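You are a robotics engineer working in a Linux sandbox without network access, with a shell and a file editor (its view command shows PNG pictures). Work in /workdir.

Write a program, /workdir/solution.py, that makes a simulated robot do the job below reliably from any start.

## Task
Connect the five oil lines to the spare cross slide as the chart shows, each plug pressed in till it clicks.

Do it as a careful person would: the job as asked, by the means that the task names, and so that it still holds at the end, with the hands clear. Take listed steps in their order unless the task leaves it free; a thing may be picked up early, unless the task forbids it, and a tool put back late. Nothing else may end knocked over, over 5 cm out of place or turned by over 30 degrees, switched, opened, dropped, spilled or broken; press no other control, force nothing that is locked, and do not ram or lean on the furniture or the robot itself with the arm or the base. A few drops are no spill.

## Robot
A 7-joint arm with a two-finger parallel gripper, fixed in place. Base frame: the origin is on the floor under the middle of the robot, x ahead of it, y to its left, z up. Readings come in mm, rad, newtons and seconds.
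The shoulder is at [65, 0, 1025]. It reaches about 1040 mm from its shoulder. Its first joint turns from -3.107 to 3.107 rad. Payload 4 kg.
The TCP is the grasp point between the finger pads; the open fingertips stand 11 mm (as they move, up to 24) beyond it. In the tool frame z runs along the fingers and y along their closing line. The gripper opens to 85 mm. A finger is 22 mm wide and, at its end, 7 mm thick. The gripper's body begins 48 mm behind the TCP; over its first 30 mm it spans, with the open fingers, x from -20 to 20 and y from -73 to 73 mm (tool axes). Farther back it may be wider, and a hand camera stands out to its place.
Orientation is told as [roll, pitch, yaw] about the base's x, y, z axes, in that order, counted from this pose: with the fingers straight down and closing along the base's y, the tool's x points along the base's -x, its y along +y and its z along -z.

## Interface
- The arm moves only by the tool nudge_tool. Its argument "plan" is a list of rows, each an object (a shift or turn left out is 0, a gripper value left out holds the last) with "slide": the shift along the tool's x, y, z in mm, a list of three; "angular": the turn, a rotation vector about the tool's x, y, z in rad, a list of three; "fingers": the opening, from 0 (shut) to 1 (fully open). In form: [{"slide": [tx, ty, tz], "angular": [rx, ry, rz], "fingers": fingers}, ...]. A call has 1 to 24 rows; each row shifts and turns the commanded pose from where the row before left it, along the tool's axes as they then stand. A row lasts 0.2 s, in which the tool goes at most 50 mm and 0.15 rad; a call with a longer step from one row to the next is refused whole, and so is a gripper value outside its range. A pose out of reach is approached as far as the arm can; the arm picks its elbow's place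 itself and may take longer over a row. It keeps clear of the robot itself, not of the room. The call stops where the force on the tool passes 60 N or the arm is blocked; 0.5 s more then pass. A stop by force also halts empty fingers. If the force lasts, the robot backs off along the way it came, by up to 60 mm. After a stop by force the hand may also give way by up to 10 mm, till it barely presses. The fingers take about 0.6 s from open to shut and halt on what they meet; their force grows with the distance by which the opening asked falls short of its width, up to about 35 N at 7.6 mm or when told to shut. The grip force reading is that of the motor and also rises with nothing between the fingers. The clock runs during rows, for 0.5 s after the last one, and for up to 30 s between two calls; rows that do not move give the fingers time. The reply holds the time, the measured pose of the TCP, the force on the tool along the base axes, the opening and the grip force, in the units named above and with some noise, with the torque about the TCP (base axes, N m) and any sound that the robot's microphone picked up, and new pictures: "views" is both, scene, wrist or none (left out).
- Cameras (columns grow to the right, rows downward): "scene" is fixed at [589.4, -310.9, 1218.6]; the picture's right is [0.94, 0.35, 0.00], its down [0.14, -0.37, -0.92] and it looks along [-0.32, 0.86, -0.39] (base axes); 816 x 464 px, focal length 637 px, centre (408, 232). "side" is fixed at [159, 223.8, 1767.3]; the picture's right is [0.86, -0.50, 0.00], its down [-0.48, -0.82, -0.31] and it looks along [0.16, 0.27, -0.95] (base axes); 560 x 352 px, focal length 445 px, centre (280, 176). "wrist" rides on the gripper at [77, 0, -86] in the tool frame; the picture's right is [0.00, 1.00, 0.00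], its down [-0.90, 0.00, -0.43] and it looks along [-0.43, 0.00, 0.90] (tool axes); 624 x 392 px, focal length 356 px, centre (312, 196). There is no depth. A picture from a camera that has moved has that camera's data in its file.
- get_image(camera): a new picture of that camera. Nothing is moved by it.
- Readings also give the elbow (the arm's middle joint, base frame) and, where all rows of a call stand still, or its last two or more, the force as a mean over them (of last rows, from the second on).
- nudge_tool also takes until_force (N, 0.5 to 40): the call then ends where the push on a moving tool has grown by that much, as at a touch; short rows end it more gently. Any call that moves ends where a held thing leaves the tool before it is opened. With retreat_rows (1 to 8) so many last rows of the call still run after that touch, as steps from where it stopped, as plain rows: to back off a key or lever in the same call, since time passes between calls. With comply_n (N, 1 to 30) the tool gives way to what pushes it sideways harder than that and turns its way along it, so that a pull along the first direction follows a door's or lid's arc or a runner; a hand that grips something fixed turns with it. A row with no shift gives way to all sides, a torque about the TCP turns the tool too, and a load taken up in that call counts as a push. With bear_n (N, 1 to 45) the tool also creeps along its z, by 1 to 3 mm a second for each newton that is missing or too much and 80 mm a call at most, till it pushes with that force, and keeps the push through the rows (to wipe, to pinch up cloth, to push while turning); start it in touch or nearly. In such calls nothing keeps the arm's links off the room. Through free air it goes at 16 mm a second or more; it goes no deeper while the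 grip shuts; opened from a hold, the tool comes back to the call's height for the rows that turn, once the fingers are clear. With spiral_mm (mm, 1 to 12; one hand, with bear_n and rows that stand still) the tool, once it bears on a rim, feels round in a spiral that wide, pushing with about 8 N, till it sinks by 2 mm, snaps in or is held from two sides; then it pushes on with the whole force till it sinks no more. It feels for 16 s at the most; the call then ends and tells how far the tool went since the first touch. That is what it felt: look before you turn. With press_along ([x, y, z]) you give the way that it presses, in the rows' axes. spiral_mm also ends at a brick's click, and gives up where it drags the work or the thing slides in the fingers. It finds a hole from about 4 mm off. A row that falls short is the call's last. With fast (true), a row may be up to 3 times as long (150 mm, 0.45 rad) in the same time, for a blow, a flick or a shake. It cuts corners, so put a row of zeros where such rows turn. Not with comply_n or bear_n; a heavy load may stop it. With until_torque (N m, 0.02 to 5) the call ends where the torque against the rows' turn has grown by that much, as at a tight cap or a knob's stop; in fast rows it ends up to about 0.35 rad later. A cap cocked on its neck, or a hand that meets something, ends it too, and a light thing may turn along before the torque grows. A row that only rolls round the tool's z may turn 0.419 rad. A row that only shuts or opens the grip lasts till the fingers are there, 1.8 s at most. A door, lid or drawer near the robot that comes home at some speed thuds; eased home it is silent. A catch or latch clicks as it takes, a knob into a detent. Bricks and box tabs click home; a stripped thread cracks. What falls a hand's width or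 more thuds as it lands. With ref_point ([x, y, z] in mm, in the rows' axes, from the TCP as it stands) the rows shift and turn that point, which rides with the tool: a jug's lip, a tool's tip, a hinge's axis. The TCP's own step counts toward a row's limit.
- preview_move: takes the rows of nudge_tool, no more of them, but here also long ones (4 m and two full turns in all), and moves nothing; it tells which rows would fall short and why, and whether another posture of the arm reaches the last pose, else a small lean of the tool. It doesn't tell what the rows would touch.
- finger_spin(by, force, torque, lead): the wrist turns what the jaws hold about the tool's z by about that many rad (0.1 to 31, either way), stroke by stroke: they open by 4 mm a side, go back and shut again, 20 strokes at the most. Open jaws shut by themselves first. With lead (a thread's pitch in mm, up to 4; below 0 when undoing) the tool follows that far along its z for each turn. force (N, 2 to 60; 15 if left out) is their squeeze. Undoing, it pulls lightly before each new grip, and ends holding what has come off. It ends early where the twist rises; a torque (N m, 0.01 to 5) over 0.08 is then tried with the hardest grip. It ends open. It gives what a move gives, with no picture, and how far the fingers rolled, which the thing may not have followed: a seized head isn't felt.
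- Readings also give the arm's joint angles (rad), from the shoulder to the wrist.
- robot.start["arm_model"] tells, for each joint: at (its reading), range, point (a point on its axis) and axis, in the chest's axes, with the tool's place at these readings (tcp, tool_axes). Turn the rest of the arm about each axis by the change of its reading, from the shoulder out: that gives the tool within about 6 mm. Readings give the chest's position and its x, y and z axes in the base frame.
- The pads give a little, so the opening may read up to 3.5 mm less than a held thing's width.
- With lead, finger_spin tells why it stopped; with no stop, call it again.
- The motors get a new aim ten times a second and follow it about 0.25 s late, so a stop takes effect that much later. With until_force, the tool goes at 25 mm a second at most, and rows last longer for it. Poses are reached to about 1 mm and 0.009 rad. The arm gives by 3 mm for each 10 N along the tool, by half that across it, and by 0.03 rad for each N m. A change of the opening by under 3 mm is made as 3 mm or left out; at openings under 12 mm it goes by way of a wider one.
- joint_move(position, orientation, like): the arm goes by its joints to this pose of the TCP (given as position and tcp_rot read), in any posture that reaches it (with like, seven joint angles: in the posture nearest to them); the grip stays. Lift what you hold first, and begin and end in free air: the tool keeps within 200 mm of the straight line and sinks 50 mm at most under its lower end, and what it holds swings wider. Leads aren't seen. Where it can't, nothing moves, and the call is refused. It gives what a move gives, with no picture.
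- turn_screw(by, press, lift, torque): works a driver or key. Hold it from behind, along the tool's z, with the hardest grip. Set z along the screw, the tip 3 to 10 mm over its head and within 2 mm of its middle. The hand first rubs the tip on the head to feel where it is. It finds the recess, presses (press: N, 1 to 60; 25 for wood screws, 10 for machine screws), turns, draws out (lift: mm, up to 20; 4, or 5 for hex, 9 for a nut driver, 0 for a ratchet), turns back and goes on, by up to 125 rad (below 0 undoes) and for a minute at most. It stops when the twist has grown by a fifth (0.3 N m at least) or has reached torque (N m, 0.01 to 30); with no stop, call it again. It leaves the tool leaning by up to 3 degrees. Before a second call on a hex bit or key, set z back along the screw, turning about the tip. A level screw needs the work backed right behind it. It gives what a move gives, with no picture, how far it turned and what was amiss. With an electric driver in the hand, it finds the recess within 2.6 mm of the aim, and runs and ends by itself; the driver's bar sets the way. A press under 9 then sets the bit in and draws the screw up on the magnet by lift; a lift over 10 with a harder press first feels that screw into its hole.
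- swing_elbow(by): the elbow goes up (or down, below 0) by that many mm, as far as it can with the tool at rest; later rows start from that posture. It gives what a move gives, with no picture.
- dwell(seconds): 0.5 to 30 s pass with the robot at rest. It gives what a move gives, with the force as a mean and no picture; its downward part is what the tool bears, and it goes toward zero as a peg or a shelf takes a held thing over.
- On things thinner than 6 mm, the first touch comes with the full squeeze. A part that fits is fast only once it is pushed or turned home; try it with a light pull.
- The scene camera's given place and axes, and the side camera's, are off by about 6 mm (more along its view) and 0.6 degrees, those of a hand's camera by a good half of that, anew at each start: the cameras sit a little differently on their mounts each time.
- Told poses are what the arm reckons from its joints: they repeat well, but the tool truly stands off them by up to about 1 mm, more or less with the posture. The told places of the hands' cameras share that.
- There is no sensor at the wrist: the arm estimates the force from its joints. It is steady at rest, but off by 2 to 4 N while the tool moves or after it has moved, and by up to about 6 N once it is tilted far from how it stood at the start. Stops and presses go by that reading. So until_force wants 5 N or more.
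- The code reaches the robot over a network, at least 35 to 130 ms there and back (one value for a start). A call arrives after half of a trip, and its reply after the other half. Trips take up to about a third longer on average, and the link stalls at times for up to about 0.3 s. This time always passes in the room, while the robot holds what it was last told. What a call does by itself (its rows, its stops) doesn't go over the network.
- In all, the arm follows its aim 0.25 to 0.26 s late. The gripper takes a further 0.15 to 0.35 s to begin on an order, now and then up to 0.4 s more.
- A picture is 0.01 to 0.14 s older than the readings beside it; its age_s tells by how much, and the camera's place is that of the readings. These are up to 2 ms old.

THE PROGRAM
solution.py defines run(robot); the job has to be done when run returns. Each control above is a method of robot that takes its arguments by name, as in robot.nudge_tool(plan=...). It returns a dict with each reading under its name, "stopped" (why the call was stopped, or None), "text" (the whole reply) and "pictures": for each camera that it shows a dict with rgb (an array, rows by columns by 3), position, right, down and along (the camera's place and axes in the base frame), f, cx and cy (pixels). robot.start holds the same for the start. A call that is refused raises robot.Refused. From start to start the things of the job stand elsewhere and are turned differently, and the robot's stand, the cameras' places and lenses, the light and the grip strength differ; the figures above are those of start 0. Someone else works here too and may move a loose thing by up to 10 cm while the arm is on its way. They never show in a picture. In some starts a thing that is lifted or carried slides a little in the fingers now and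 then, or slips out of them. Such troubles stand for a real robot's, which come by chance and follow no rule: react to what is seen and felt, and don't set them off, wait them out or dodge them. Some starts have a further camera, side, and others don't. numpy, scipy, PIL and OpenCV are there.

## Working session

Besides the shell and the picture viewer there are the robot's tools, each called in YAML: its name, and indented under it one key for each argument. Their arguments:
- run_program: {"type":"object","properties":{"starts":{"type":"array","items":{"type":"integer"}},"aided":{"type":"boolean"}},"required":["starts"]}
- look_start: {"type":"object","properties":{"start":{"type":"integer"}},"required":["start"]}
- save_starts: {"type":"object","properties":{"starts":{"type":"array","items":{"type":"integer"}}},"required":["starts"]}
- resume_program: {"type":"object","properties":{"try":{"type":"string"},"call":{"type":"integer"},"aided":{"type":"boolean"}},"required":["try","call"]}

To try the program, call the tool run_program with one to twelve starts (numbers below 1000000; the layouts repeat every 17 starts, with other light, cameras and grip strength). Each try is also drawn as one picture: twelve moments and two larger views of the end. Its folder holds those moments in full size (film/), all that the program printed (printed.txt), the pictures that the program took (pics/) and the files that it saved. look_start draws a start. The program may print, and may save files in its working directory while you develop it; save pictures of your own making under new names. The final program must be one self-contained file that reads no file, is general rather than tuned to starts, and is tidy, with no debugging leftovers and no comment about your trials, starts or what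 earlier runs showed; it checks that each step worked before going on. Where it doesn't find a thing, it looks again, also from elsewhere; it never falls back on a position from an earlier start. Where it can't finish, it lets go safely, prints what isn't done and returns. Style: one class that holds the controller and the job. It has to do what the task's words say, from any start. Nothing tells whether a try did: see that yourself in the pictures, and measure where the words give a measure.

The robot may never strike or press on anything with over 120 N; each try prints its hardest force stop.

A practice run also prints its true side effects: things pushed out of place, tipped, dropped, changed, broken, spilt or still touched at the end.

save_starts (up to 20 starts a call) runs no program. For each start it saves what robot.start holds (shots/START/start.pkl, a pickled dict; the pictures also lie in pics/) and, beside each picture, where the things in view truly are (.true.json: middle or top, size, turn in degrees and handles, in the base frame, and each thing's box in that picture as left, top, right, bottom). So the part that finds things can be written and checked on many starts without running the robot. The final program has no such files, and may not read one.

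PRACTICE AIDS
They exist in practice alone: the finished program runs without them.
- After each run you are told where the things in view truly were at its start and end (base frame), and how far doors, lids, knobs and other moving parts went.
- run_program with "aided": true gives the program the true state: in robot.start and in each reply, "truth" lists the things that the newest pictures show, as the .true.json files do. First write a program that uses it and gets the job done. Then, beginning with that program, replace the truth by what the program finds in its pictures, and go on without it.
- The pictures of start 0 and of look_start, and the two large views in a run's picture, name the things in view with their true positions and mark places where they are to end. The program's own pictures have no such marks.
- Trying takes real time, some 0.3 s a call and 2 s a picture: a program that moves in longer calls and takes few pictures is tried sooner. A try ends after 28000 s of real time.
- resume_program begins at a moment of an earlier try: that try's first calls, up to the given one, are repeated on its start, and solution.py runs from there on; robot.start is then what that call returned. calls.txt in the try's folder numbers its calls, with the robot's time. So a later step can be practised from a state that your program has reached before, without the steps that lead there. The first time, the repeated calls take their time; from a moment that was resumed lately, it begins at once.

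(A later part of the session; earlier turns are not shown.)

```bash
cd /workdir && cat parts/30_plug.py parts/35_chart.py
```

```text
    # ---------------------------------------------------------------- plugs

    def local(self, points):
        return (points - self.origin) @ self.plate_axes

    def ground(self, points, margin=0.0):
        """The height of the bench, the plate or its fittings under these points."""
        u, v, _ = np.moveaxis(self.local(points), -1, 0)
        height = np.zeros_like(u)
        for u0, u1, v0, v1, top in BLOCKS:
            inside = (u > u0 - margin) & (u < u1 + margin) & (v > v0 - margin) & (v < v1 + margin)
            height = np.maximum(height, inside * top)
        for port_u, port_v in PORTS.values():
            height = np.maximum(height, RIM * (np.hypot(u - port_u, v - port_v) < 10 + margin))
        return self.origin[2] + height

    def paint(self, view, colour, distance):
        """How surely each pixel shows this colour, for things at about this distance."""
        pixels = np.stack(np.meshgrid(*map(np.arange, view.image.shape[1::-1])), -1)
        if colour == 'white':  # told by its contrast, or by hiding a socket's brass
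            pale = cv2.GaussianBlur(view.image.min(2), (0, 0), 0.7)
            window = np.ones((int(26 * view.f / distance) | 1,) * 2, np.uint8)
            around = cv2.morphologyEx(view.image.max(2), cv2.MORPH_OPEN, window)
            nuts = self.origin[2] + RIM - 4
            on_socket = self.ground(on_plane(view, pixels, nuts), -1) > nuts
            return (np.maximum(ramp(pale / (around + 0.04), 1.2, 1.9), on_socket)
                    * ramp(pale / (view.image.max(2) + 0.01), 0.65, 0.8)
                    * ramp(pale / (cv2.dilate(pale, window, iterations=2) + 0.01), 0.38, 0.58))
        hue, saturation, value = cv2.split(
            cv2.cvtColor(cv2.GaussianBlur(view.image, (0, 0), 0.7), cv2.COLOR_RGB2HSV))
        hue = (hue + 60) % 360 - 60
        low, low_fade, high, high_fade, full = PAINTS[colour]
        paint = (ramp(hue, low - low_fade, low) * ramp(hue, high + high_fade, high)
                 * ramp(saturation, 0.35 * full, full) * ramp(value, 0.05, 0.12))
        if colour == 'blue':  # the plate is blue too, but duller
            low, high = self.origin[2] + np.array([5, BLOCKS[1][4] - 1])
            on_plate = ((self.ground(on_plane(view, pixels, low), 6) > low)
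                        & (self.ground(on_plane(view, pixels, high), -2) < high))
            chroma = saturation * value
            shades = chroma[on_plate & (abs(hue - 216) < 10) & (saturation > 0.25)]
            if len(shades) > 1500:
                paint[on_plate] *= ramp(chroma[on_plate] / np.percentile(shades, 70), 1.1, 1.45)
        return paint

    def painted(self, views, colour, near):
        """The views, each with maps of a plug's colour, bridged under crossing lines, and of brass."""
        result = []
        for view in views:
            distance = np.linalg.norm(near - view.place)
            disc = cv2.getStructuringElement(cv2.MORPH_ELLIPSE, (int(8 * view.f / distance) | 1,) * 2)
            body, value = self.paint(view, colour, distance), view.image.max(2)
            bright = ramp(value / (cv2.morphologyEx(value, cv2.MORPH_CLOSE, disc) + 0.01), 0.55, 0.75)
            body = np.maximum(body, bright * cv2.morphologyEx(body, cv2.MORPH_CLOSE, disc))
            result.append(SimpleNamespace(**vars(view), maps=np.dstack([body, self.paint(view, 'brass', distance)])))
        return result

    @staticmethod
    def in_sight(view, points):
        """Which points lie in the picture and clear of the open fingers."""
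        offset = abs((project(view, points) - view.centre) / view.centre)
        x, y, z = np.moveaxis((points - view.place) @ view.axes, -1, 0)
        return (offset.max(-1) < 0.96) & ((y < 0.13 * z) | (abs(x) < 0.3 * z))

    def plug_score(self, views, centres, stems, template=TEMPLATE):
        """How well plugs with these centres and stem directions fit the views; 1 is perfect."""
        along, across, outward, bulge = template.T[:4, :, None]
        total, seen = 0, 0
        for view in views:
            sight = unit(centres - view.place)
            side = unit(np.cross(stems, sight) + 1e-9)
            forward = np.cross(sight, side)
            slant = abs(dot(stems, sight))[:, None, None]
            points = (centres[:, None] + along * stems[:, None] + across * side[:, None]
                      + (outward + bulge * slant) * forward[:, None])
            visible = self.in_sight(view, centres)
            total += visible * np.einsum('nkc,kc->n', sample(view.maps, project(view, points)), template[:, 4:])
            seen += visible
        return total / np.maximum(seen, min(2, len(views)))

    def refine_plug(self, views, centre, stem, spread=3.0, lying=False):
        """The best fitting plug near this one; a lying one is kept flat on the bench."""
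        def pose(x):
            free = [1, 1, not lying]
            return x[:, :3] * free + lying * UP * (self.origin[2] + LYING_HEIGHT), unit(x[:, 3:] * free)

        best, score = self.climb(lambda x: self.plug_score(views, *pose(x)), np.r_[centre, 20 * stem], spread)
        centres, stems = pose(best[None])
        return SimpleNamespace(centre=centres[0], stem=stems[0], lying=lying, radius=9.25, pinch=False, slack=0,
                               score=score)

    def settle_plug(self, views, centre, stem):
        """Refines a plug's pose, and lays it exactly flat if it rests on the bench."""
        plug = self.refine_plug(views, centre, stem)
        height = plug.centre[2] - self.origin[2] - LYING_HEIGHT
        if height < 2.5 and abs(plug.stem[2]) < 0.12 - min(height, 0) / 20:
            flat = self.refine_plug(views, plug.centre, plug.stem, 1.0, lying=True)
            if flat.score > plug.score - (0.15 - height / 40 if height < 0 else 0.04):
                return flat
        return plug

    def find_plugs(self, views, colour, near, radius):
        """The loose plugs of a colour round a place, best first. One view finds lying ones only."""
        views = self.painted(views, colour, near)
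        lying = len(views) == 1
        steps = np.arange(-radius, radius, 4.0)
        heights = self.origin[2] + LYING_HEIGHT + np.arange(0, 1 if lying else 76, 5.0)
        spots = np.stack(np.meshgrid(near[0] + steps, near[1] + steps, heights), -1).reshape(-1, 3)
        evidence, seen = np.ones(len(spots)), 0
        for view in views:
            scale = view.f / np.linalg.norm(near - view.place)
            solid = cv2.GaussianBlur(view.maps[..., 0], (0, 0), 4 * scale)
            stem_near = cv2.dilate(view.maps[..., 1], np.ones((int(48 * scale),) * 2, np.uint8))
            visible = self.in_sight(view, spots)
            values = sample(solid * (0.5 + 0.5 * stem_near), project(view, spots))
            evidence = np.where(visible, np.minimum(evidence, values), evidence)
            seen += visible
        evidence *= seen >= min(2, len(views))
        spots = spots[np.argsort(-evidence)[:min(1500, (evidence > 0.35).sum())]]
        spots = spots[spots[:, 2] > self.ground(spots, -3) + 4]
        stems = np.concatenate([level(np.linspace(0, 2 * np.pi, count, False)) * np.cos(dip) - UP * np.sin(dip)
                                for dip, count in ((0, 24), (0.45, 18), (0.9, 12), (1.35, 5), (-0.45, 18))
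                                if dip == 0 or not lying])
        centres, stems = np.repeat(spots, len(stems), 0), np.tile(stems, (len(spots), 1))
        if not len(centres):
            return []
        rough = np.concatenate([self.plug_score(views, centres[i:i + 4000], stems[i:i + 4000], ROUGH)
                                for i in range(0, len(centres), 4000)])
        keep = np.argsort(-rough)[:5000]
        centres, stems = centres[keep], stems[keep]
        scores = self.plug_score(views, centres, stems)
        plugs = []
        for _ in range(8):
            if scores.max() < 0.25:
                break
            i = np.argmax(scores)
            plug = (self.refine_plug(views, centres[i], stems[i], lying=True) if lying
                    else self.settle_plug(views, centres[i], stems[i]))
            scores[(np.linalg.norm(centres - centres[i], axis=1) < 12) & (stems @ stems[i] > 0.5)] = 0
            if plug.score > 0.6:
                scores[np.linalg.norm(centres - plug.centre, axis=1) < 16] = 0
            plugs.append(plug)
        plugs.sort(key=lambda plug: -plug.score)
        return [plug for i, plug in enumerate(plugs) if plug.score > 0.2
                and all(np.linalg.norm(plug.centre - other.centre) > 16 for other in plugs[:i])]

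    # ---------------------------------------------------------------- chart

    def on_sheet(self, stands, places):
        """Base-frame points of places on the sheet, for rows of stands (u, v, 200 * heading)."""
        heading = azimuth_of(self.plate_axes[:, 0]) + stands[:, 2:] / 200
        rise = np.cos(SHEET_LEAN) * UP + np.sin(SHEET_LEAN) * level(heading + np.pi / 2)
        foot = self.origin + stands[:, None, :2] @ self.plate_axes[:, :2].T
        return foot + places[:, :1] * level(heading) + places[:, 1:] * rise

    def behind_chart(self, points):
        """How far these points lie behind the line of the sheet's foot; very little if off to its sides."""
        u, v, _ = np.moveaxis(self.local(points) - (*self.chart_stand[:2], 0), -1, 0)
        heading = self.chart_stand[2] / 200
        return np.where(abs(u) < SHEET_WIDTH / 2 + 35, v * np.cos(heading) - u * np.sin(heading), -np.inf)

    def find_sheet(self, view):
        """The stand at which the sheet's outline best fits a bright area, and how well."""
        pale = view.image.min(2)
        pale = cv2.GaussianBlur(cv2.morphologyEx(pale, cv2.MORPH_CLOSE, np.ones((9, 9), np.uint8)), (0, 0), 1)
        across, up = np.linspace(-0.45, 0.45, 8) * SHEET_WIDTH, np.linspace(0.05, 0.95, 6) * SHEET_HEIGHT
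        outline = np.array([(x, y, 0, n) for x in across for y, n in ((0, 1), (SHEET_HEIGHT, -1))]
                           + [(-n * SHEET_WIDTH / 2, y, n, 0) for y in up for n in (-1, 1)])

        def contrast(stands, gap):
            inside, outside = (
                sample(pale, project(view, self.on_sheet(stands, outline[:, :2] + step * outline[:, 2:])))
                for step in (gap, -gap))
            return ((outside > 0) * np.clip((inside - outside) / (inside + 0.05), -0.2, 0.5)).mean(1) * 2

        stands = np.mgrid[-300:300:14.0, 130:480:14.0, -130:131:13.0].reshape(3, -1).T
        stand = stands[np.argmax(contrast(stands, 14))]
        return self.climb(lambda x: contrast(x, 2) + contrast(x, 5), stand, 6.0)

    def read_diagram(self, view, stand):
        """Each colour's two ports, as the diagram's strokes join them; None if they are unclear."""
        pairs = [a + b for a in '12345' for b in 'ABCDE']
        strokes = np.array([np.linspace(DIAGRAM[a], DIAGRAM[b], 20)[3:-3] for a, b in pairs])
        pixels = project(view, self.on_sheet(stand[None], strokes.reshape(-1, 2))).reshape(25, -1, 2)
        lines = {}
        for colour in ('red', 'blue', 'yellow', 'green'):
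            paint = cv2.dilate(self.paint(view, colour, 500), np.ones((3, 3), np.uint8))
            cover = sample(paint, pixels).mean(1)
            if cover.max() < 0.45 or np.sort(cover)[-2] > 0.8 * cover.max():
                return None
            lines[colour] = pairs[np.argmax(cover)]
        lines['white'] = ''.join(port for port in PORTS if port not in ''.join(lines.values()))
        return lines if len(lines['white']) == 2 else None

    def read_chart(self):
        """Finds the chart behind the slide and reads which line joins which ports."""
        for u, v, outward in ((0, 240, 0.3), (0, 280, 0.5), (-150, 260, 0.4), (150, 260, 0.4)):
            view = self.look(self.at(u, v, 60), 580, outward=outward)
            stand, contrast = self.find_sheet(view)
            self.lines = self.read_diagram(view, stand) if contrast > 0.7 else None
            if self.lines:
                self.chart_stand = stand
                return
        raise RuntimeError('the chart could not be read')
```

```bash
cd /workdir && cat parts/40_plan.py
```

```text
    # ------------------------------------------------------------ obstacles

    def fixed_points(self):
        """Points along the edges of the blocks, the sockets and the seated plugs."""
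        points = []
        for u0, u1, v0, v1, top in BLOCKS:
            corners = np.array([(u0, v0, top), (u1, v0, top), (u1, v1, top), (u0, v1, top), (u0, v0, top)])
            points += [np.linspace(a, b, int(abs(b - a).max() / 5) + 2) for a, b in zip(corners, corners[1:])]
        ring = level(np.arange(8) * np.pi / 4)
        for port, place in PORTS.items():
            rings = [(10, 0)] + [(9.3, 9), (9.3, 18), (9.3, 28), (3, 36)] * (port in self.seated)
            points += [(*place, RIM + height) + radius * ring for radius, height in rings]
        return self.origin + np.concatenate(points) @ self.plate_axes.T

    def arch_points(self):
        """Points along the arches in which the finished lines stand, and up from other seated plugs."""
        t = np.linspace(0, 1, 30)[:, None]
        points = [np.zeros((0, 3))]
        for ports in (self.lines or {}).values():
            ends = [self.rim(port) + (BODY + BOOT) * UP for port in ports if port in self.seated]
            if len(ends) == 2:
                points.append(ends[0] + (ends[1] - ends[0]) * t * t * (3 - 2 * t) + 460 * t * (1 - t) * UP)
            elif ends:
                points.append(ends[0] + 50 * t[::4] * UP)
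        return np.concatenate(points)

    def loose_points(self, views, near):
        """For each colour, points in the loose things round a place: along each line of sight to that
        colour, the middle of the lowest stretch that shows it in the other views too."""
        heights = self.origin[2] + np.arange(0, 150, 1.5)
        clouds = {}
        for colour in COLOURS:
            masks = [(self.paint(view, colour, np.linalg.norm(near - view.place)) > 0.45).astype(np.uint8)
                     for view in views]
            cloud = [np.zeros((0, 3))]
            for view, mask in zip(views, masks):
                rays = on_plane(view, 2 * np.argwhere(mask[::2, ::2])[:, None, ::-1], heights[:, None])
                rays = rays[np.linalg.norm((rays[:, 20] - near)[:, :2], axis=1) < 170]
                agreed = np.all([sample(other_mask, project(other, rays)) for other, other_mask in zip(views, masks)], 0)
                lowest = agreed & (np.diff(agreed.astype(int), prepend=0).clip(0).cumsum(1) == 1)
                found = lowest.any(1)
                cloud.append((rays * lowest[..., None]).sum(1)[found] / lowest.sum(1)[found, None])
            cloud = np.concatenate(cloud)
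            if colour == 'white':
                cloud = cloud[self.behind_chart(cloud) < -12]
            clouds[colour] = cloud[cloud[:, 2] - self.origin[2] > 1.1 * (self.ground(cloud, -3) - self.origin[2]) - 5]
        return clouds

    def hazard(self, pos, rot, opening, loose=()):
        """For each tool pose, the risk of meeting something: 0 if clear, 1 if brushing, 10 if blocked."""
        boxes = hand_boxes(opening)
        corners = np.array([corner for low, high in boxes[1:] for corner in product(*zip(low, high))])
        corners = pos[:, None] + np.concatenate([corners, corners * [1, -1, 1]]) @ np.swapaxes(rot, 1, 2)
        room = np.minimum((corners[..., 2] - self.ground(corners)).min(1),
                          box_distances(boxes[1:], pos, rot, self.fixed_points()).min(1))
        risk = 10 * (room < 0.5) + np.exp(-np.maximum(room, 0) / 1.5)
        if self.chart_stand is not None:
            foot, right, top = self.on_sheet(self.chart_stand[None], np.array([[0, 0], [1, 0], [0, 1]]))[0]
            across, behind = right - foot, np.cross(right - foot, foot - top)
            outside = np.max([abs((corners - foot) @ across) - SHEET_WIDTH / 2, -(corners - foot) @ behind,
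                              corners[..., 2] - foot[2] - SHEET_HEIGHT * np.cos(SHEET_LEAN)], 0)
            risk += 10 * (outside.min(1) < 4) + 3 * ramp(outside.min(1), 15, 4)
        near = box_distances(boxes, pos, rot, self.arch_points())
        risk += 2 * ramp(near[:, :3].min(1), 12, 0) + 2 * ramp(near[:, 3:].min(1), 10, -25)
        if len(loose):
            near = box_distances(boxes, pos, rot, loose, ignored=3)
            risk += (2.5 * np.exp(-np.maximum(near[:, :3].min(1), -1) / 1.5)
                     + 1.5 * ramp(near[:, 3:].min(1), 3, -15))
        return risk

    # ------------------------------------------------------------- planning

    @staticmethod
    def beside(scene, part):
        """The scene's loose points but those of this part, a plug or a piece of line, and next to it."""
        kept = []
        for colour, points in scene.loose.items():
            along = np.clip((points - part.centre) @ part.stem, -BOOT - 20, TIP)
            gaps = points - part.centre - along[:, None] * part.stem
            if colour == scene.colour:  # seen from above, a thing's own points scatter most in height
                own = np.where(abs(along) < BODY + 6, part.radius + 7.5, 10)
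                kept.append(points[np.linalg.norm(gaps * (1, 1, 0.7), axis=1) > own])
            else:
                kept.append(points[np.linalg.norm(gaps, axis=1) > part.radius - 2.5])
        return np.concatenate(kept)

    def pick_options(self, scene, part):
        """The best way to take a plug, or to pinch a piece of line, for each tilt and flip of the hand."""
        loose = self.beside(scene, part)
        heading, dip = azimuth_of(part.stem), -np.arcsin(part.stem[2])
        if part.lying:
            rolls = [0] + [-0.35, 0.35] * (part.pinch and part.radius > 5)
        else:
            rolls = [0, -0.5, 0.5] + [-1, 1, -1.6, 1.6, -2.3, 2.3, 3.1] * int(abs(dip) > 0.8)
        if part.pinch:
            tilts, skews = (45, 65, 85, 125), (0, -0.5, 0.5, -0.9, 0.9)
            depths = [(min(part.radius - 0.5, 5.0) if part.lying else 5.0, 0)]
            openings = [(2 * part.radius + play, 0) for play in (15, 8, 25)]
        else:
            tilts, skews = (35, 45, 55, 65, 75, 85), (0,)
            depths, openings = ((6.3, 0), (4.0, 1.8)), ((33, 0), (25, 0), (29, -3.2), (29, 3.2))
        options = []
        for tilt, flip in product(np.radians(tilts), (1, -1)):
            ways = []
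            for roll, skew, (depth, weak), (opening, aside) in product(rolls, skews, depths, openings):
                grasp = make_grasp(tilt, flip, depth - 14 * abs(roll) * part.lying)
                pos, rot = tool_poses(grasp, part.centre, [heading + skew, dip, roll])
                approach = pos + aside * rot[:, 1] - np.array([[0], [40], [100]]) * rot[:, 2]
                rots = np.array([rot] * 3)
                risk = ((self.hazard(approach, rots, opening, loose) + self.strain(approach, rots)).max() + weak
                        + 1.5 * np.exp((abs(aside) + part.radius + 7 * abs(skew) - opening / 2) / 2)
                        + (0.3 + 3 * part.lying) * abs(roll) + abs(skew))
                ways.append(SimpleNamespace(**vars(grasp), pos=approach[0], rot=rot, opening=opening, risk=risk))
                if risk < 0.45 + part.pinch:
                    break
            options.append(min(ways, key=lambda way: way.risk))
            options[-1].risk += self.random.uniform(0, min(0.5 * self.tried.total(), 2))
        options = [option for option in options if option.risk < 10]
        for option in options:
            option.risk += (0.3 + self.tried['missed']) * max(option.risk - 2.5, 0)
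        return [(part, option) for option in options]

    def piece_at(self, place, way, slack=0):
        """A piece of line to pinch. The slack is the length from there to the middle of its loose plug."""
        floor = self.ground(place)
        lying = place[2] < floor + 7
        if lying:
            place, way = np.r_[place[:2], floor + 3], level(azimuth_of(way))
        return SimpleNamespace(centre=place, stem=way, lying=lying, radius=2.5, pinch=True, slack=slack)

    def line_from(self, anchor, points):
        """The trace of a line from its seated plug on."""
        return list(follow(points, self.rim(anchor) + (BODY + BOOT) * UP, UP, LINE_LENGTH - 20))

    def pieces_near_plugs(self, scene, anchor):
        """Pieces of the scene's line by which a loose plug can be moved, even one that is hidden,
        and the plugs themselves as things that may be pinched askew."""
        points = scene.loose[scene.colour]
        pieces = [self.piece_at(place, -way, BOOT + distance) for plug in scene.plugs
                  for distance, place, way in follow(points, plug.centre - BOOT * plug.stem, -plug.stem, 125)]
        if anchor and len(pieces) < 6:
            pieces += [self.piece_at(place, way, LINE_LENGTH + BOOT - distance)
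                       for distance, place, way in self.line_from(anchor, points) if distance > 130]
        return pieces[1::2] + [SimpleNamespace(**{**vars(plug), 'pinch': True}) for plug in scene.plugs]

    def entry_options(self, grasp, port):
        """For each heading from which the hand could press the plug into the port: (risk, heading)."""
        headings = azimuth_of(self.plate_axes[:, 0]) + np.radians(np.arange(0, 360, 15))
        risks = []
        for out, height in ((0, 0), (0, 20), (35, 25), (70, 30)):
            centres = self.rim(port) + (BODY + height) * UP + out * level(headings)
            poses = tool_poses(grasp, centres, np.c_[headings, np.tile([np.pi / 2, 0], (len(headings), 1))])
            mast = ramp(self.posture(*poses)[:, 0], MAST_AZIMUTH - 0.3, MAST_AZIMUTH)
            risks.append(self.hazard(*poses, 24) + self.strain(*poses) + 3 * mast + self.drift(*poses))
        return [(risk, heading) for risk, heading in zip(np.max(risks, 0), headings) if risk < 10]

    def clearance(self, points):
        """How high over the bench a dangling plug has to be at each of these points."""
        arches = np.r_[self.arch_points(), [self.origin]]
        near = np.linalg.norm(points[..., None, :2] - arches[:, :2], axis=-1) < 28
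        chart = np.clip(1.7 * (self.behind_chart(points) + 35), 0, SHEET_HEIGHT)
        return np.maximum(np.maximum(self.ground(points, 20), (near * arches[:, 2]).max(-1)) - self.origin[2], chart)

    def awkwardness(self, spots, headings, scatter=0.25):
        """From 0 to 1, how hard it would be to pick up plugs that lie at these spots, roughly so headed."""
        poses = [tool_poses(make_grasp(0.8, 1, 4.0), spots, np.outer(headings + skew, [1, 0, 0]))
                 for skew in (-scatter, scatter)]
        return np.mean([ramp(self.hazard(*pose, 30) + self.strain(*pose), 1, 6) for pose in poses], 0)

    def landing_options(self, port, colour):
        """For each direction from the port in which the line's other plug could rest: (risk, direction)."""
        directions = azimuth_of(self.plate_axes[:, 0]) + np.radians(np.arange(0, 360, 15))
        tracks = self.at(*PORTS[port], LYING_HEIGHT) + level(directions)[:, None] * np.arange(30, LANDING + 1, 10)[:, None]
        heights = self.clearance(tracks)
        risks = (3 * (heights[:, :9] > RIM + 10).any(1) + 6 * (heights[:, 11:] > 0).mean(1)
                 + 6 * ramp(self.local(tracks)[:, -1, 1], -15, -100))
        risks += 1.2 * (self.awkwardness(tracks[:, 14], directions) + self.awkwardness(tracks[:, 19], directions))
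        empty = np.array([self.rim(other)[:2] for other in PORTS if other not in self.seated | {port}] + [(0, 0)])
        risks += ramp(np.linalg.norm(tracks[:, :, None, :2] - empty, axis=-1).min((1, 2)), 45, 20)
        for other, points in self.clutter.items():
            if other != colour and len(points):
                gaps = np.linalg.norm(tracks[:, 12:24, None, :2] - points[:, :2], axis=-1)
                risks += 2 * ramp(gaps.min(2), 50, 10).mean(1)
        return 0.5 * risks + 0.25 * (np.roll(risks, 1) + np.roll(risks, -1)), directions

    def hanging_routes(self, choice, start, end):
        """Routes that lift a line clear, set its other plug down beside the plate and draw it in.
        Each comes with a flaw: unless the boot points along the trail on the way down, the line loops
        round the far side of the port and drags its plug up to the plate."""
        plug, rim, away = choice.part, self.rim(choice.port), level(choice.direction)
        sides = 175 * np.sign(self.local(np.array([plug.centre, rim + LANDING * away]))[:, 0])
        lanes = [[]] + [[self.at(u, v) for u in sides] for v in (-45, 150) if sides[0] != sides[1]]
        askew = wrap(choice.direction + np.pi - choice.heading)
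        for lane, early, straighten, lean in product(lanes, (0, 0.5, 1), (0.8, 0.4, 0), (0.8, 0.4)):
            track = np.array([plug.centre - 90 * plug.stem, *lane, rim + LANDING * away])
            track[:, 2] = self.origin[2] + self.clearance(np.linspace(track[:-1], track[1:], 25)[2:]).max()
            route = [(plug.centre + 35 * UP, start)]
            for spot, share in zip(track, np.linspace(early, 1, len(track))):
                attitude = self.outward(spot, start[2] + share * (end[2] + straighten * askew - start[2]), lean)
                overhang = 60 * rotation_of(attitude) @ choice.grasp.stem
                route.append((spot + overhang + HANGING * UP, attitude))
            overhang -= (overhang @ away) * away + overhang * UP
            for distance, height, share, spun in ((LANDING - 20, 140, 0.15, 0), (120, 75, 0.6, 0.35),
                                                  (30, 50, 0.9, 0.9), (0, HOVER, 1, 1)):
                route.append((rim + distance * away + height * UP + (1 - share ** 2) * overhang,
                              attitude + (share, share, spun) * (end - attitude)))
            yield 3 * ramp((1 - straighten) * abs(askew), 0.5, 1.8), route

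    def lead_out(self, choice, start, lifted):
        """The beginning of a route. After a snag it leads out along the knob, off which a line then slips."""
        hooked = self.tried['snagged'] and self.local(lifted)[0] > 100
        return [(lifted, start)] + [(self.at(215, 100, 35), start)] * bool(hooked)

    def leashed_routes(self, choice, start, end):
        """Routes to a port for a plug whose line is held at its other end. They come in from the side,
        so as not to push an overhanging line down, or from above once a line has been clamped.
        After a snag they go so high that the line lifts off what it lies round."""
        plug, anchor, goal = choice.part, self.rim(choice.anchor), self.rim(choice.port) + HOVER * UP
        lead = self.lead_out(choice, start, plug.centre + 30 * UP + 15 * level(azimuth_of(anchor - plug.centre)))
        entries = [goal] + [goal + 60 * level(choice.heading + skew) for skew in (0, -0.8, 0.8)]
        for height, entry, share, bias in product((70, 120, 175, 225), entries, (0.15, 0.5, 0.85), (0, 0.6)):
            middle = (lead[-1][0] + anchor) / 2 * (1, 1, 0) + (self.origin[2] + RIM + height) * UP
            over = entry * (1, 1, 0) + (self.origin[2] + RIM + min(height, 175)) * UP
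            attitude = start + share * (end - start)
            attitude += bias * (self.outward(middle, attitude[2]) - attitude)
            flaw = (4 * (self.tried['snagged'] % 3 > 0) * ramp(height, 225, 120)
                    + 1.5 * ((entry is goal) != self.tried['clamped'] % 2))
            yield flaw, [*lead, (middle, attitude), (over, end + (height > 150) * 0.5 * (attitude - end)),
                         (entry + 2 * UP, end), (goal, end)]

    def aside_routes(self, choice, start, end):
        """Routes that lift a plug, or let it dangle from a pinched piece of line, and lay it down elsewhere."""
        part, spot = choice.part, choice.spot
        lead = self.lead_out(choice, start, part.centre + 25 * UP)
        back = 0.5 * part.slack * level(choice.direction)
        goal = spot - back + 0.5 * part.slack * UP
        goal[2] = max(goal[2], self.ground(goal, 25) + 3 * LYING_HEIGHT * bool(part.slack))
        for inward, share, bias in product((0.2, 0.45, 0.7), (0.2, 0.5, 0.8), (0, 0.6)):
            middle = (lead[-1][0] + spot) / 2
            if choice.anchor:
                middle += inward * (self.rim(choice.anchor) - middle)
            middle[2] = self.origin[2] + part.slack + 30 + self.clearance(
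                np.linspace([part.centre + part.slack * part.stem, middle], [middle, spot], 12)).max(initial=0) * 0.7
            attitude = start + share * (end - start)
            attitude += bias * (self.outward(middle, attitude[2]) - attitude)
            yield 0, [*lead, (middle, attitude), (spot + (part.slack + 25) * UP, end), (goal, end)]

    @staticmethod
    def sideways_routes(choice, start, end):
        """The route that draws a pinched piece of line a little to one side."""
        yield 0, [(choice.part.centre + 6 * UP, start), (choice.spot + 10 * UP, end), (choice.spot, end)]

    @staticmethod
    def path_along(route):
        """Plug centres and tool rotations, in at most 23 steps, along a route of (centre, attitude)."""
        nodes = np.reshape(route, (-1, 6))
        lengths = (np.linalg.norm(np.diff(nodes, axis=0).reshape(-1, 2, 3), axis=2) / (50, 0.3)).max(1)
        counts = 1 + (lengths * min(1, (24 - len(nodes)) / lengths.sum())).astype(int)
        path = np.concatenate([np.linspace(a, b, n + 1)[1:] for a, b, n in zip(nodes, nodes[1:], counts)])
        return path[:, :3], rotation_of(path[:, 3:])

    def ways_in(self, picks, scene, port, anchor):
        """Combinations of plug, grasp, the hand's heading at the port and the way that the line trails.
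        A line keeps the U in which it lay: with that bend turned toward the trail, it curls up."""
        entries = {}
        risks, directions = (self.landing_options(port, scene.colour) if anchor is None else
                             (np.zeros(1), azimuth_of(self.rim(anchor) - self.rim(port))[None]))
        for plug, grasp in picks:
            key = grasp.tilt, grasp.flip
            entries[key] = entries.get(key) or self.entry_options(grasp, port)
            habit = 0.4 * abs(grasp.tilt - 0.85) + 0.2 * (grasp.flip < 0)
            bend = np.sign(sum(np.cross(plug.stem, other.centre - plug.centre)[2] for other in scene.plugs))
            for risk, heading in entries[key]:
                askew = wrap(directions + np.pi - heading)
                curl = (bend * askew if bend else abs(askew)) * (anchor is None)
                trailing = (risks + 1.5 * ramp(abs(askew), 1.1, 2.6)
                            + 2.5 * ramp(curl, 0.2, 0.7) * ramp(curl, 3.1, 2.2))
                yield SimpleNamespace(
                    part=plug, grasp=grasp, port=port, anchor=anchor, heading=heading,
                    final=tool_poses(grasp, 0, [heading, np.pi / 2, 0])[1], direction=directions[np.argmin(trailing)],
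                    routes=self.leashed_routes if anchor else self.hanging_routes,
                    cost=grasp.risk + risk + trailing.min() + habit)

    def staleness(self, spots):
        """A cost for each of these spots that is near one that was tried before."""
        gaps = np.linalg.norm((spots[:, None] - np.reshape(self.spots, (-1, 3)))[..., :2], axis=-1)
        return 1.5 * ramp(gaps, 60, 30).sum(1)

    def ways_aside(self, picks, scene, anchor):
        """Combinations of plug or piece of line, grasp and a better place on the bench for the plug."""
        others = np.concatenate([points[points[:, 2] < self.origin[2] + 25]
                                 for clouds in (scene.loose, self.clutter)
                                 for colour, points in clouds.items() if colour != scene.colour] + [[(0, 0, 0)] * 8])
        others = cKDTree(others[:, :2])
        if anchor:
            landing = np.tile(self.landing_options(anchor, scene.colour), 2)
        for part, grasp in picks:
            if anchor:
                risks, directions = landing
                radii = np.minimum(np.repeat([190, 145], len(risks) // 2), 305 - 1.2 * part.slack)
                spots = self.at(*PORTS[anchor], LYING_HEIGHT + 1) + radii[:, None] * level(directions)
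                risks = risks + ramp(self.ground(spots, 40), self.origin[2], self.origin[2] + 1)
            else:
                side = np.sign(self.local(part.centre)[0])
                spots = np.array([self.at(side * u, v, LYING_HEIGHT + 1) for u in (250, 330, 410) for v in (20, 100)])
                directions = azimuth_of(spots - part.centre)
                risks = ramp(np.linalg.norm(spots - part.centre, axis=1), 130, 70)
            moved = np.linalg.norm(spots - part.centre - part.slack * part.stem, axis=1)
            risks = (risks + 3 * (self.ground(spots, 10) > self.origin[2]) + self.staleness(spots)
                     + 3 * ramp(others.query(spots[:, :2], [8])[0][:, 0], 70, 30))
            for i, skew in product(np.argsort(risks + 2 * ramp(moved, 60, 25))[:6], (0, -0.7, 0.7)):
                heading = directions[[i]] + skew
                pos, rot = tool_poses(grasp, spots[[i]] + 0.5 * part.slack * UP, np.outer(heading, [1, 0, 0]))
                change = moved[i] + 60 * abs(wrap(heading[0] - azimuth_of(part.stem)))
                yield SimpleNamespace(
                    part=part, grasp=grasp, port=None, anchor=anchor, spot=spots[i], final=rot[0],
                    direction=heading[0], routes=self.aside_routes,
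                    cost=(grasp.risk + risks[i] + self.hazard(pos, rot, 30)[0] + self.strain(pos, rot)[0]
                          + 3 * self.awkwardness(spots[[i]], heading, 0.5)[0] + 4 * ramp(change, 60, 25)
                          + 0.7 * abs(skew) + DETOUR + part.pinch + part.slack / 100))

    def ways_off_socket(self, scene, port, crossing, way):
        """Combinations of piece of line, grasp and a shift that takes the line off a socket."""
        points = scene.loose[scene.colour]
        empty = np.array([self.rim(other) for other in PORTS if other not in self.seated])
        normal = level(azimuth_of(way) + np.pi / 2)
        traced = [(0, crossing, way)] + [step for sense in (-1, 1)
                                         for step in list(follow(points, crossing, sense * way, 60))[1::2]]
        for distance, place, direction in traced:
            for (part, grasp), side in product(self.pick_options(scene, self.piece_at(place, direction)), (-1, 1)):
                shift = side * (30 + 0.3 * distance + 8 * min(self.tried['cleared'], 3)) * normal
                spot = part.centre + shift
                spot[2] = max(spot[2] - 8, self.ground(spot, 16) + 8)
                stretch = sum(np.linalg.norm(spot - self.rim(end)) - np.linalg.norm(place - self.rim(end))
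                              for end in self.lines[scene.colour] if end in self.seated)
                pos = (spot - grasp.rot @ grasp.centre)[None]
                yield SimpleNamespace(
                    part=part, grasp=grasp, port=None, anchor=None, spot=spot, final=grasp.rot,
                    routes=self.sideways_routes,
                    cost=(grasp.risk + self.hazard(pos, grasp.rot[None], 13)[0] + distance / 40 + ramp(stretch, 10, 60)
                          + 2 * ramp(np.linalg.norm(crossing + shift - empty, axis=1).min(), 25, 12)
                          - 0.1 * side * (crossing - self.rim(port)) @ normal + self.staleness(spot[None])[0]))

    def drafts(self, choice):
        """The arm's possible paths for a choice, with costs that leave out the obstacles on the way."""
        grasp = choice.grasp
        start, final = attitude_of(grasp.rot), attitude_of(choice.final)
        spin = wrap(final[2] - start[2])
        for spin in [spin] + [spin - 2 * np.pi * np.sign(spin)] * int(abs(spin) > 2):
            for flaw, route in choice.routes(choice, start, np.array([*final[:2], start[2] + spin])):
                centres, rot = self.path_along([(choice.part.centre, start), *route])
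                pos, stems = centres - rot @ grasp.centre, rot @ grasp.stem
                joints, margin = self.best_posture(np.r_[[grasp.pos], pos], np.r_[[grasp.rot], rot])
                cost = (choice.cost + 3 * ramp(margin, 0.3, -0.2) + 0.15 * abs(spin) + self.strain(pos, rot).max()
                        + self.drift(pos, rot).max() + np.linalg.norm(np.diff(centres, axis=0), axis=1).sum() / 600
                        + flaw)
                if choice.anchor:
                    stiff = 25 if choice.part.slack else 55
                    span = np.linalg.norm(centres - stiff * stems - self.rim(choice.anchor) - 70 * UP, axis=1)
                    free = LINE_LENGTH - 55 - stiff - choice.part.slack + 2 * BOOT * bool(choice.part.slack)
                    cost += 10 * ramp(span[1:].max() - max(span[0], free), 0, 50)
                if margin > -0.3:
                    yield SimpleNamespace(**{**vars(choice), 'cost': cost}, spin=spin, pos=pos, rot=rot,
                                          tips=centres + TIP * stems, joints=joints)

    def strand_gap(self, tips):
        """How near a plug's stem comes, on its way, to the other lines that were seen round the port."""
        track = np.linspace(tips[:-1], tips[1:], 8).reshape(-1, 3) + 5 * UP
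        if len(self.strands) < 4:
            return np.inf
        return cKDTree(self.strands).query(track, [4])[0].min()

    def safest(self, choices):
        """The best plan for each grasp and sense of turning."""
        choices = sorted(choices, key=lambda choice: choice.cost)[:60]
        drafts = [draft for choice in choices for draft in self.drafts(choice)]
        best = {}
        for plan in sorted(drafts, key=lambda draft: draft.cost)[:400]:
            kind = id(plan.grasp), plan.spin > 0
            limit = best[kind].cost if kind in best else 12 + DETOUR * (plan.port is None)
            if plan.cost < limit:
                tips = plan.tips[1:-1]
                arches = np.linalg.norm(tips[:, None] - self.arch_points(), axis=2).min(initial=99)
                plan.cost += 0.7 * self.hazard(plan.pos[1:-1], plan.rot[1:-1], 19).max()
                if not plan.part.pinch:
                    plan.cost += ramp(arches, 25, 5) + 5 * (tips[:, 2] < self.ground(tips, 12) + 6).any()
                    plan.cost += 3 * ramp(self.strand_gap(plan.tips), 16, 6)
                if plan.cost < limit:
                    best[kind] = plan
        return sorted(best.values(), key=lambda plan: plan.cost)

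    def plans(self, scene, port, anchor):
        """Ways to take one of the scene's plugs to the port, or else to a better place, safest first.
        The anchor is the port that holds the line's other end, or None."""
        picks = [pick for plug in scene.plugs for pick in self.pick_options(scene, plug)]
        plans = self.safest(self.ways_in(picks, scene, port, anchor))
        if plans and (plans[0].cost < DETOUR + 2 if anchor else plans[0].grasp.risk < 3):
            return plans
        pinches = [pick for piece in self.pieces_near_plugs(scene, anchor) for pick in self.pick_options(scene, piece)]
        asides = [plan for ways in (picks, pinches) for plan in self.safest(self.ways_aside(ways, scene, anchor))]
        onward = plans[0].cost - plans[0].grasp.risk if plans else DETOUR
        for plan in asides:
            plan.cost += (0.4 * onward if anchor else onward - DETOUR) + 1.2 * self.tried['aside']
        return sorted(plans + asides, key=lambda plan: plan.cost)
```

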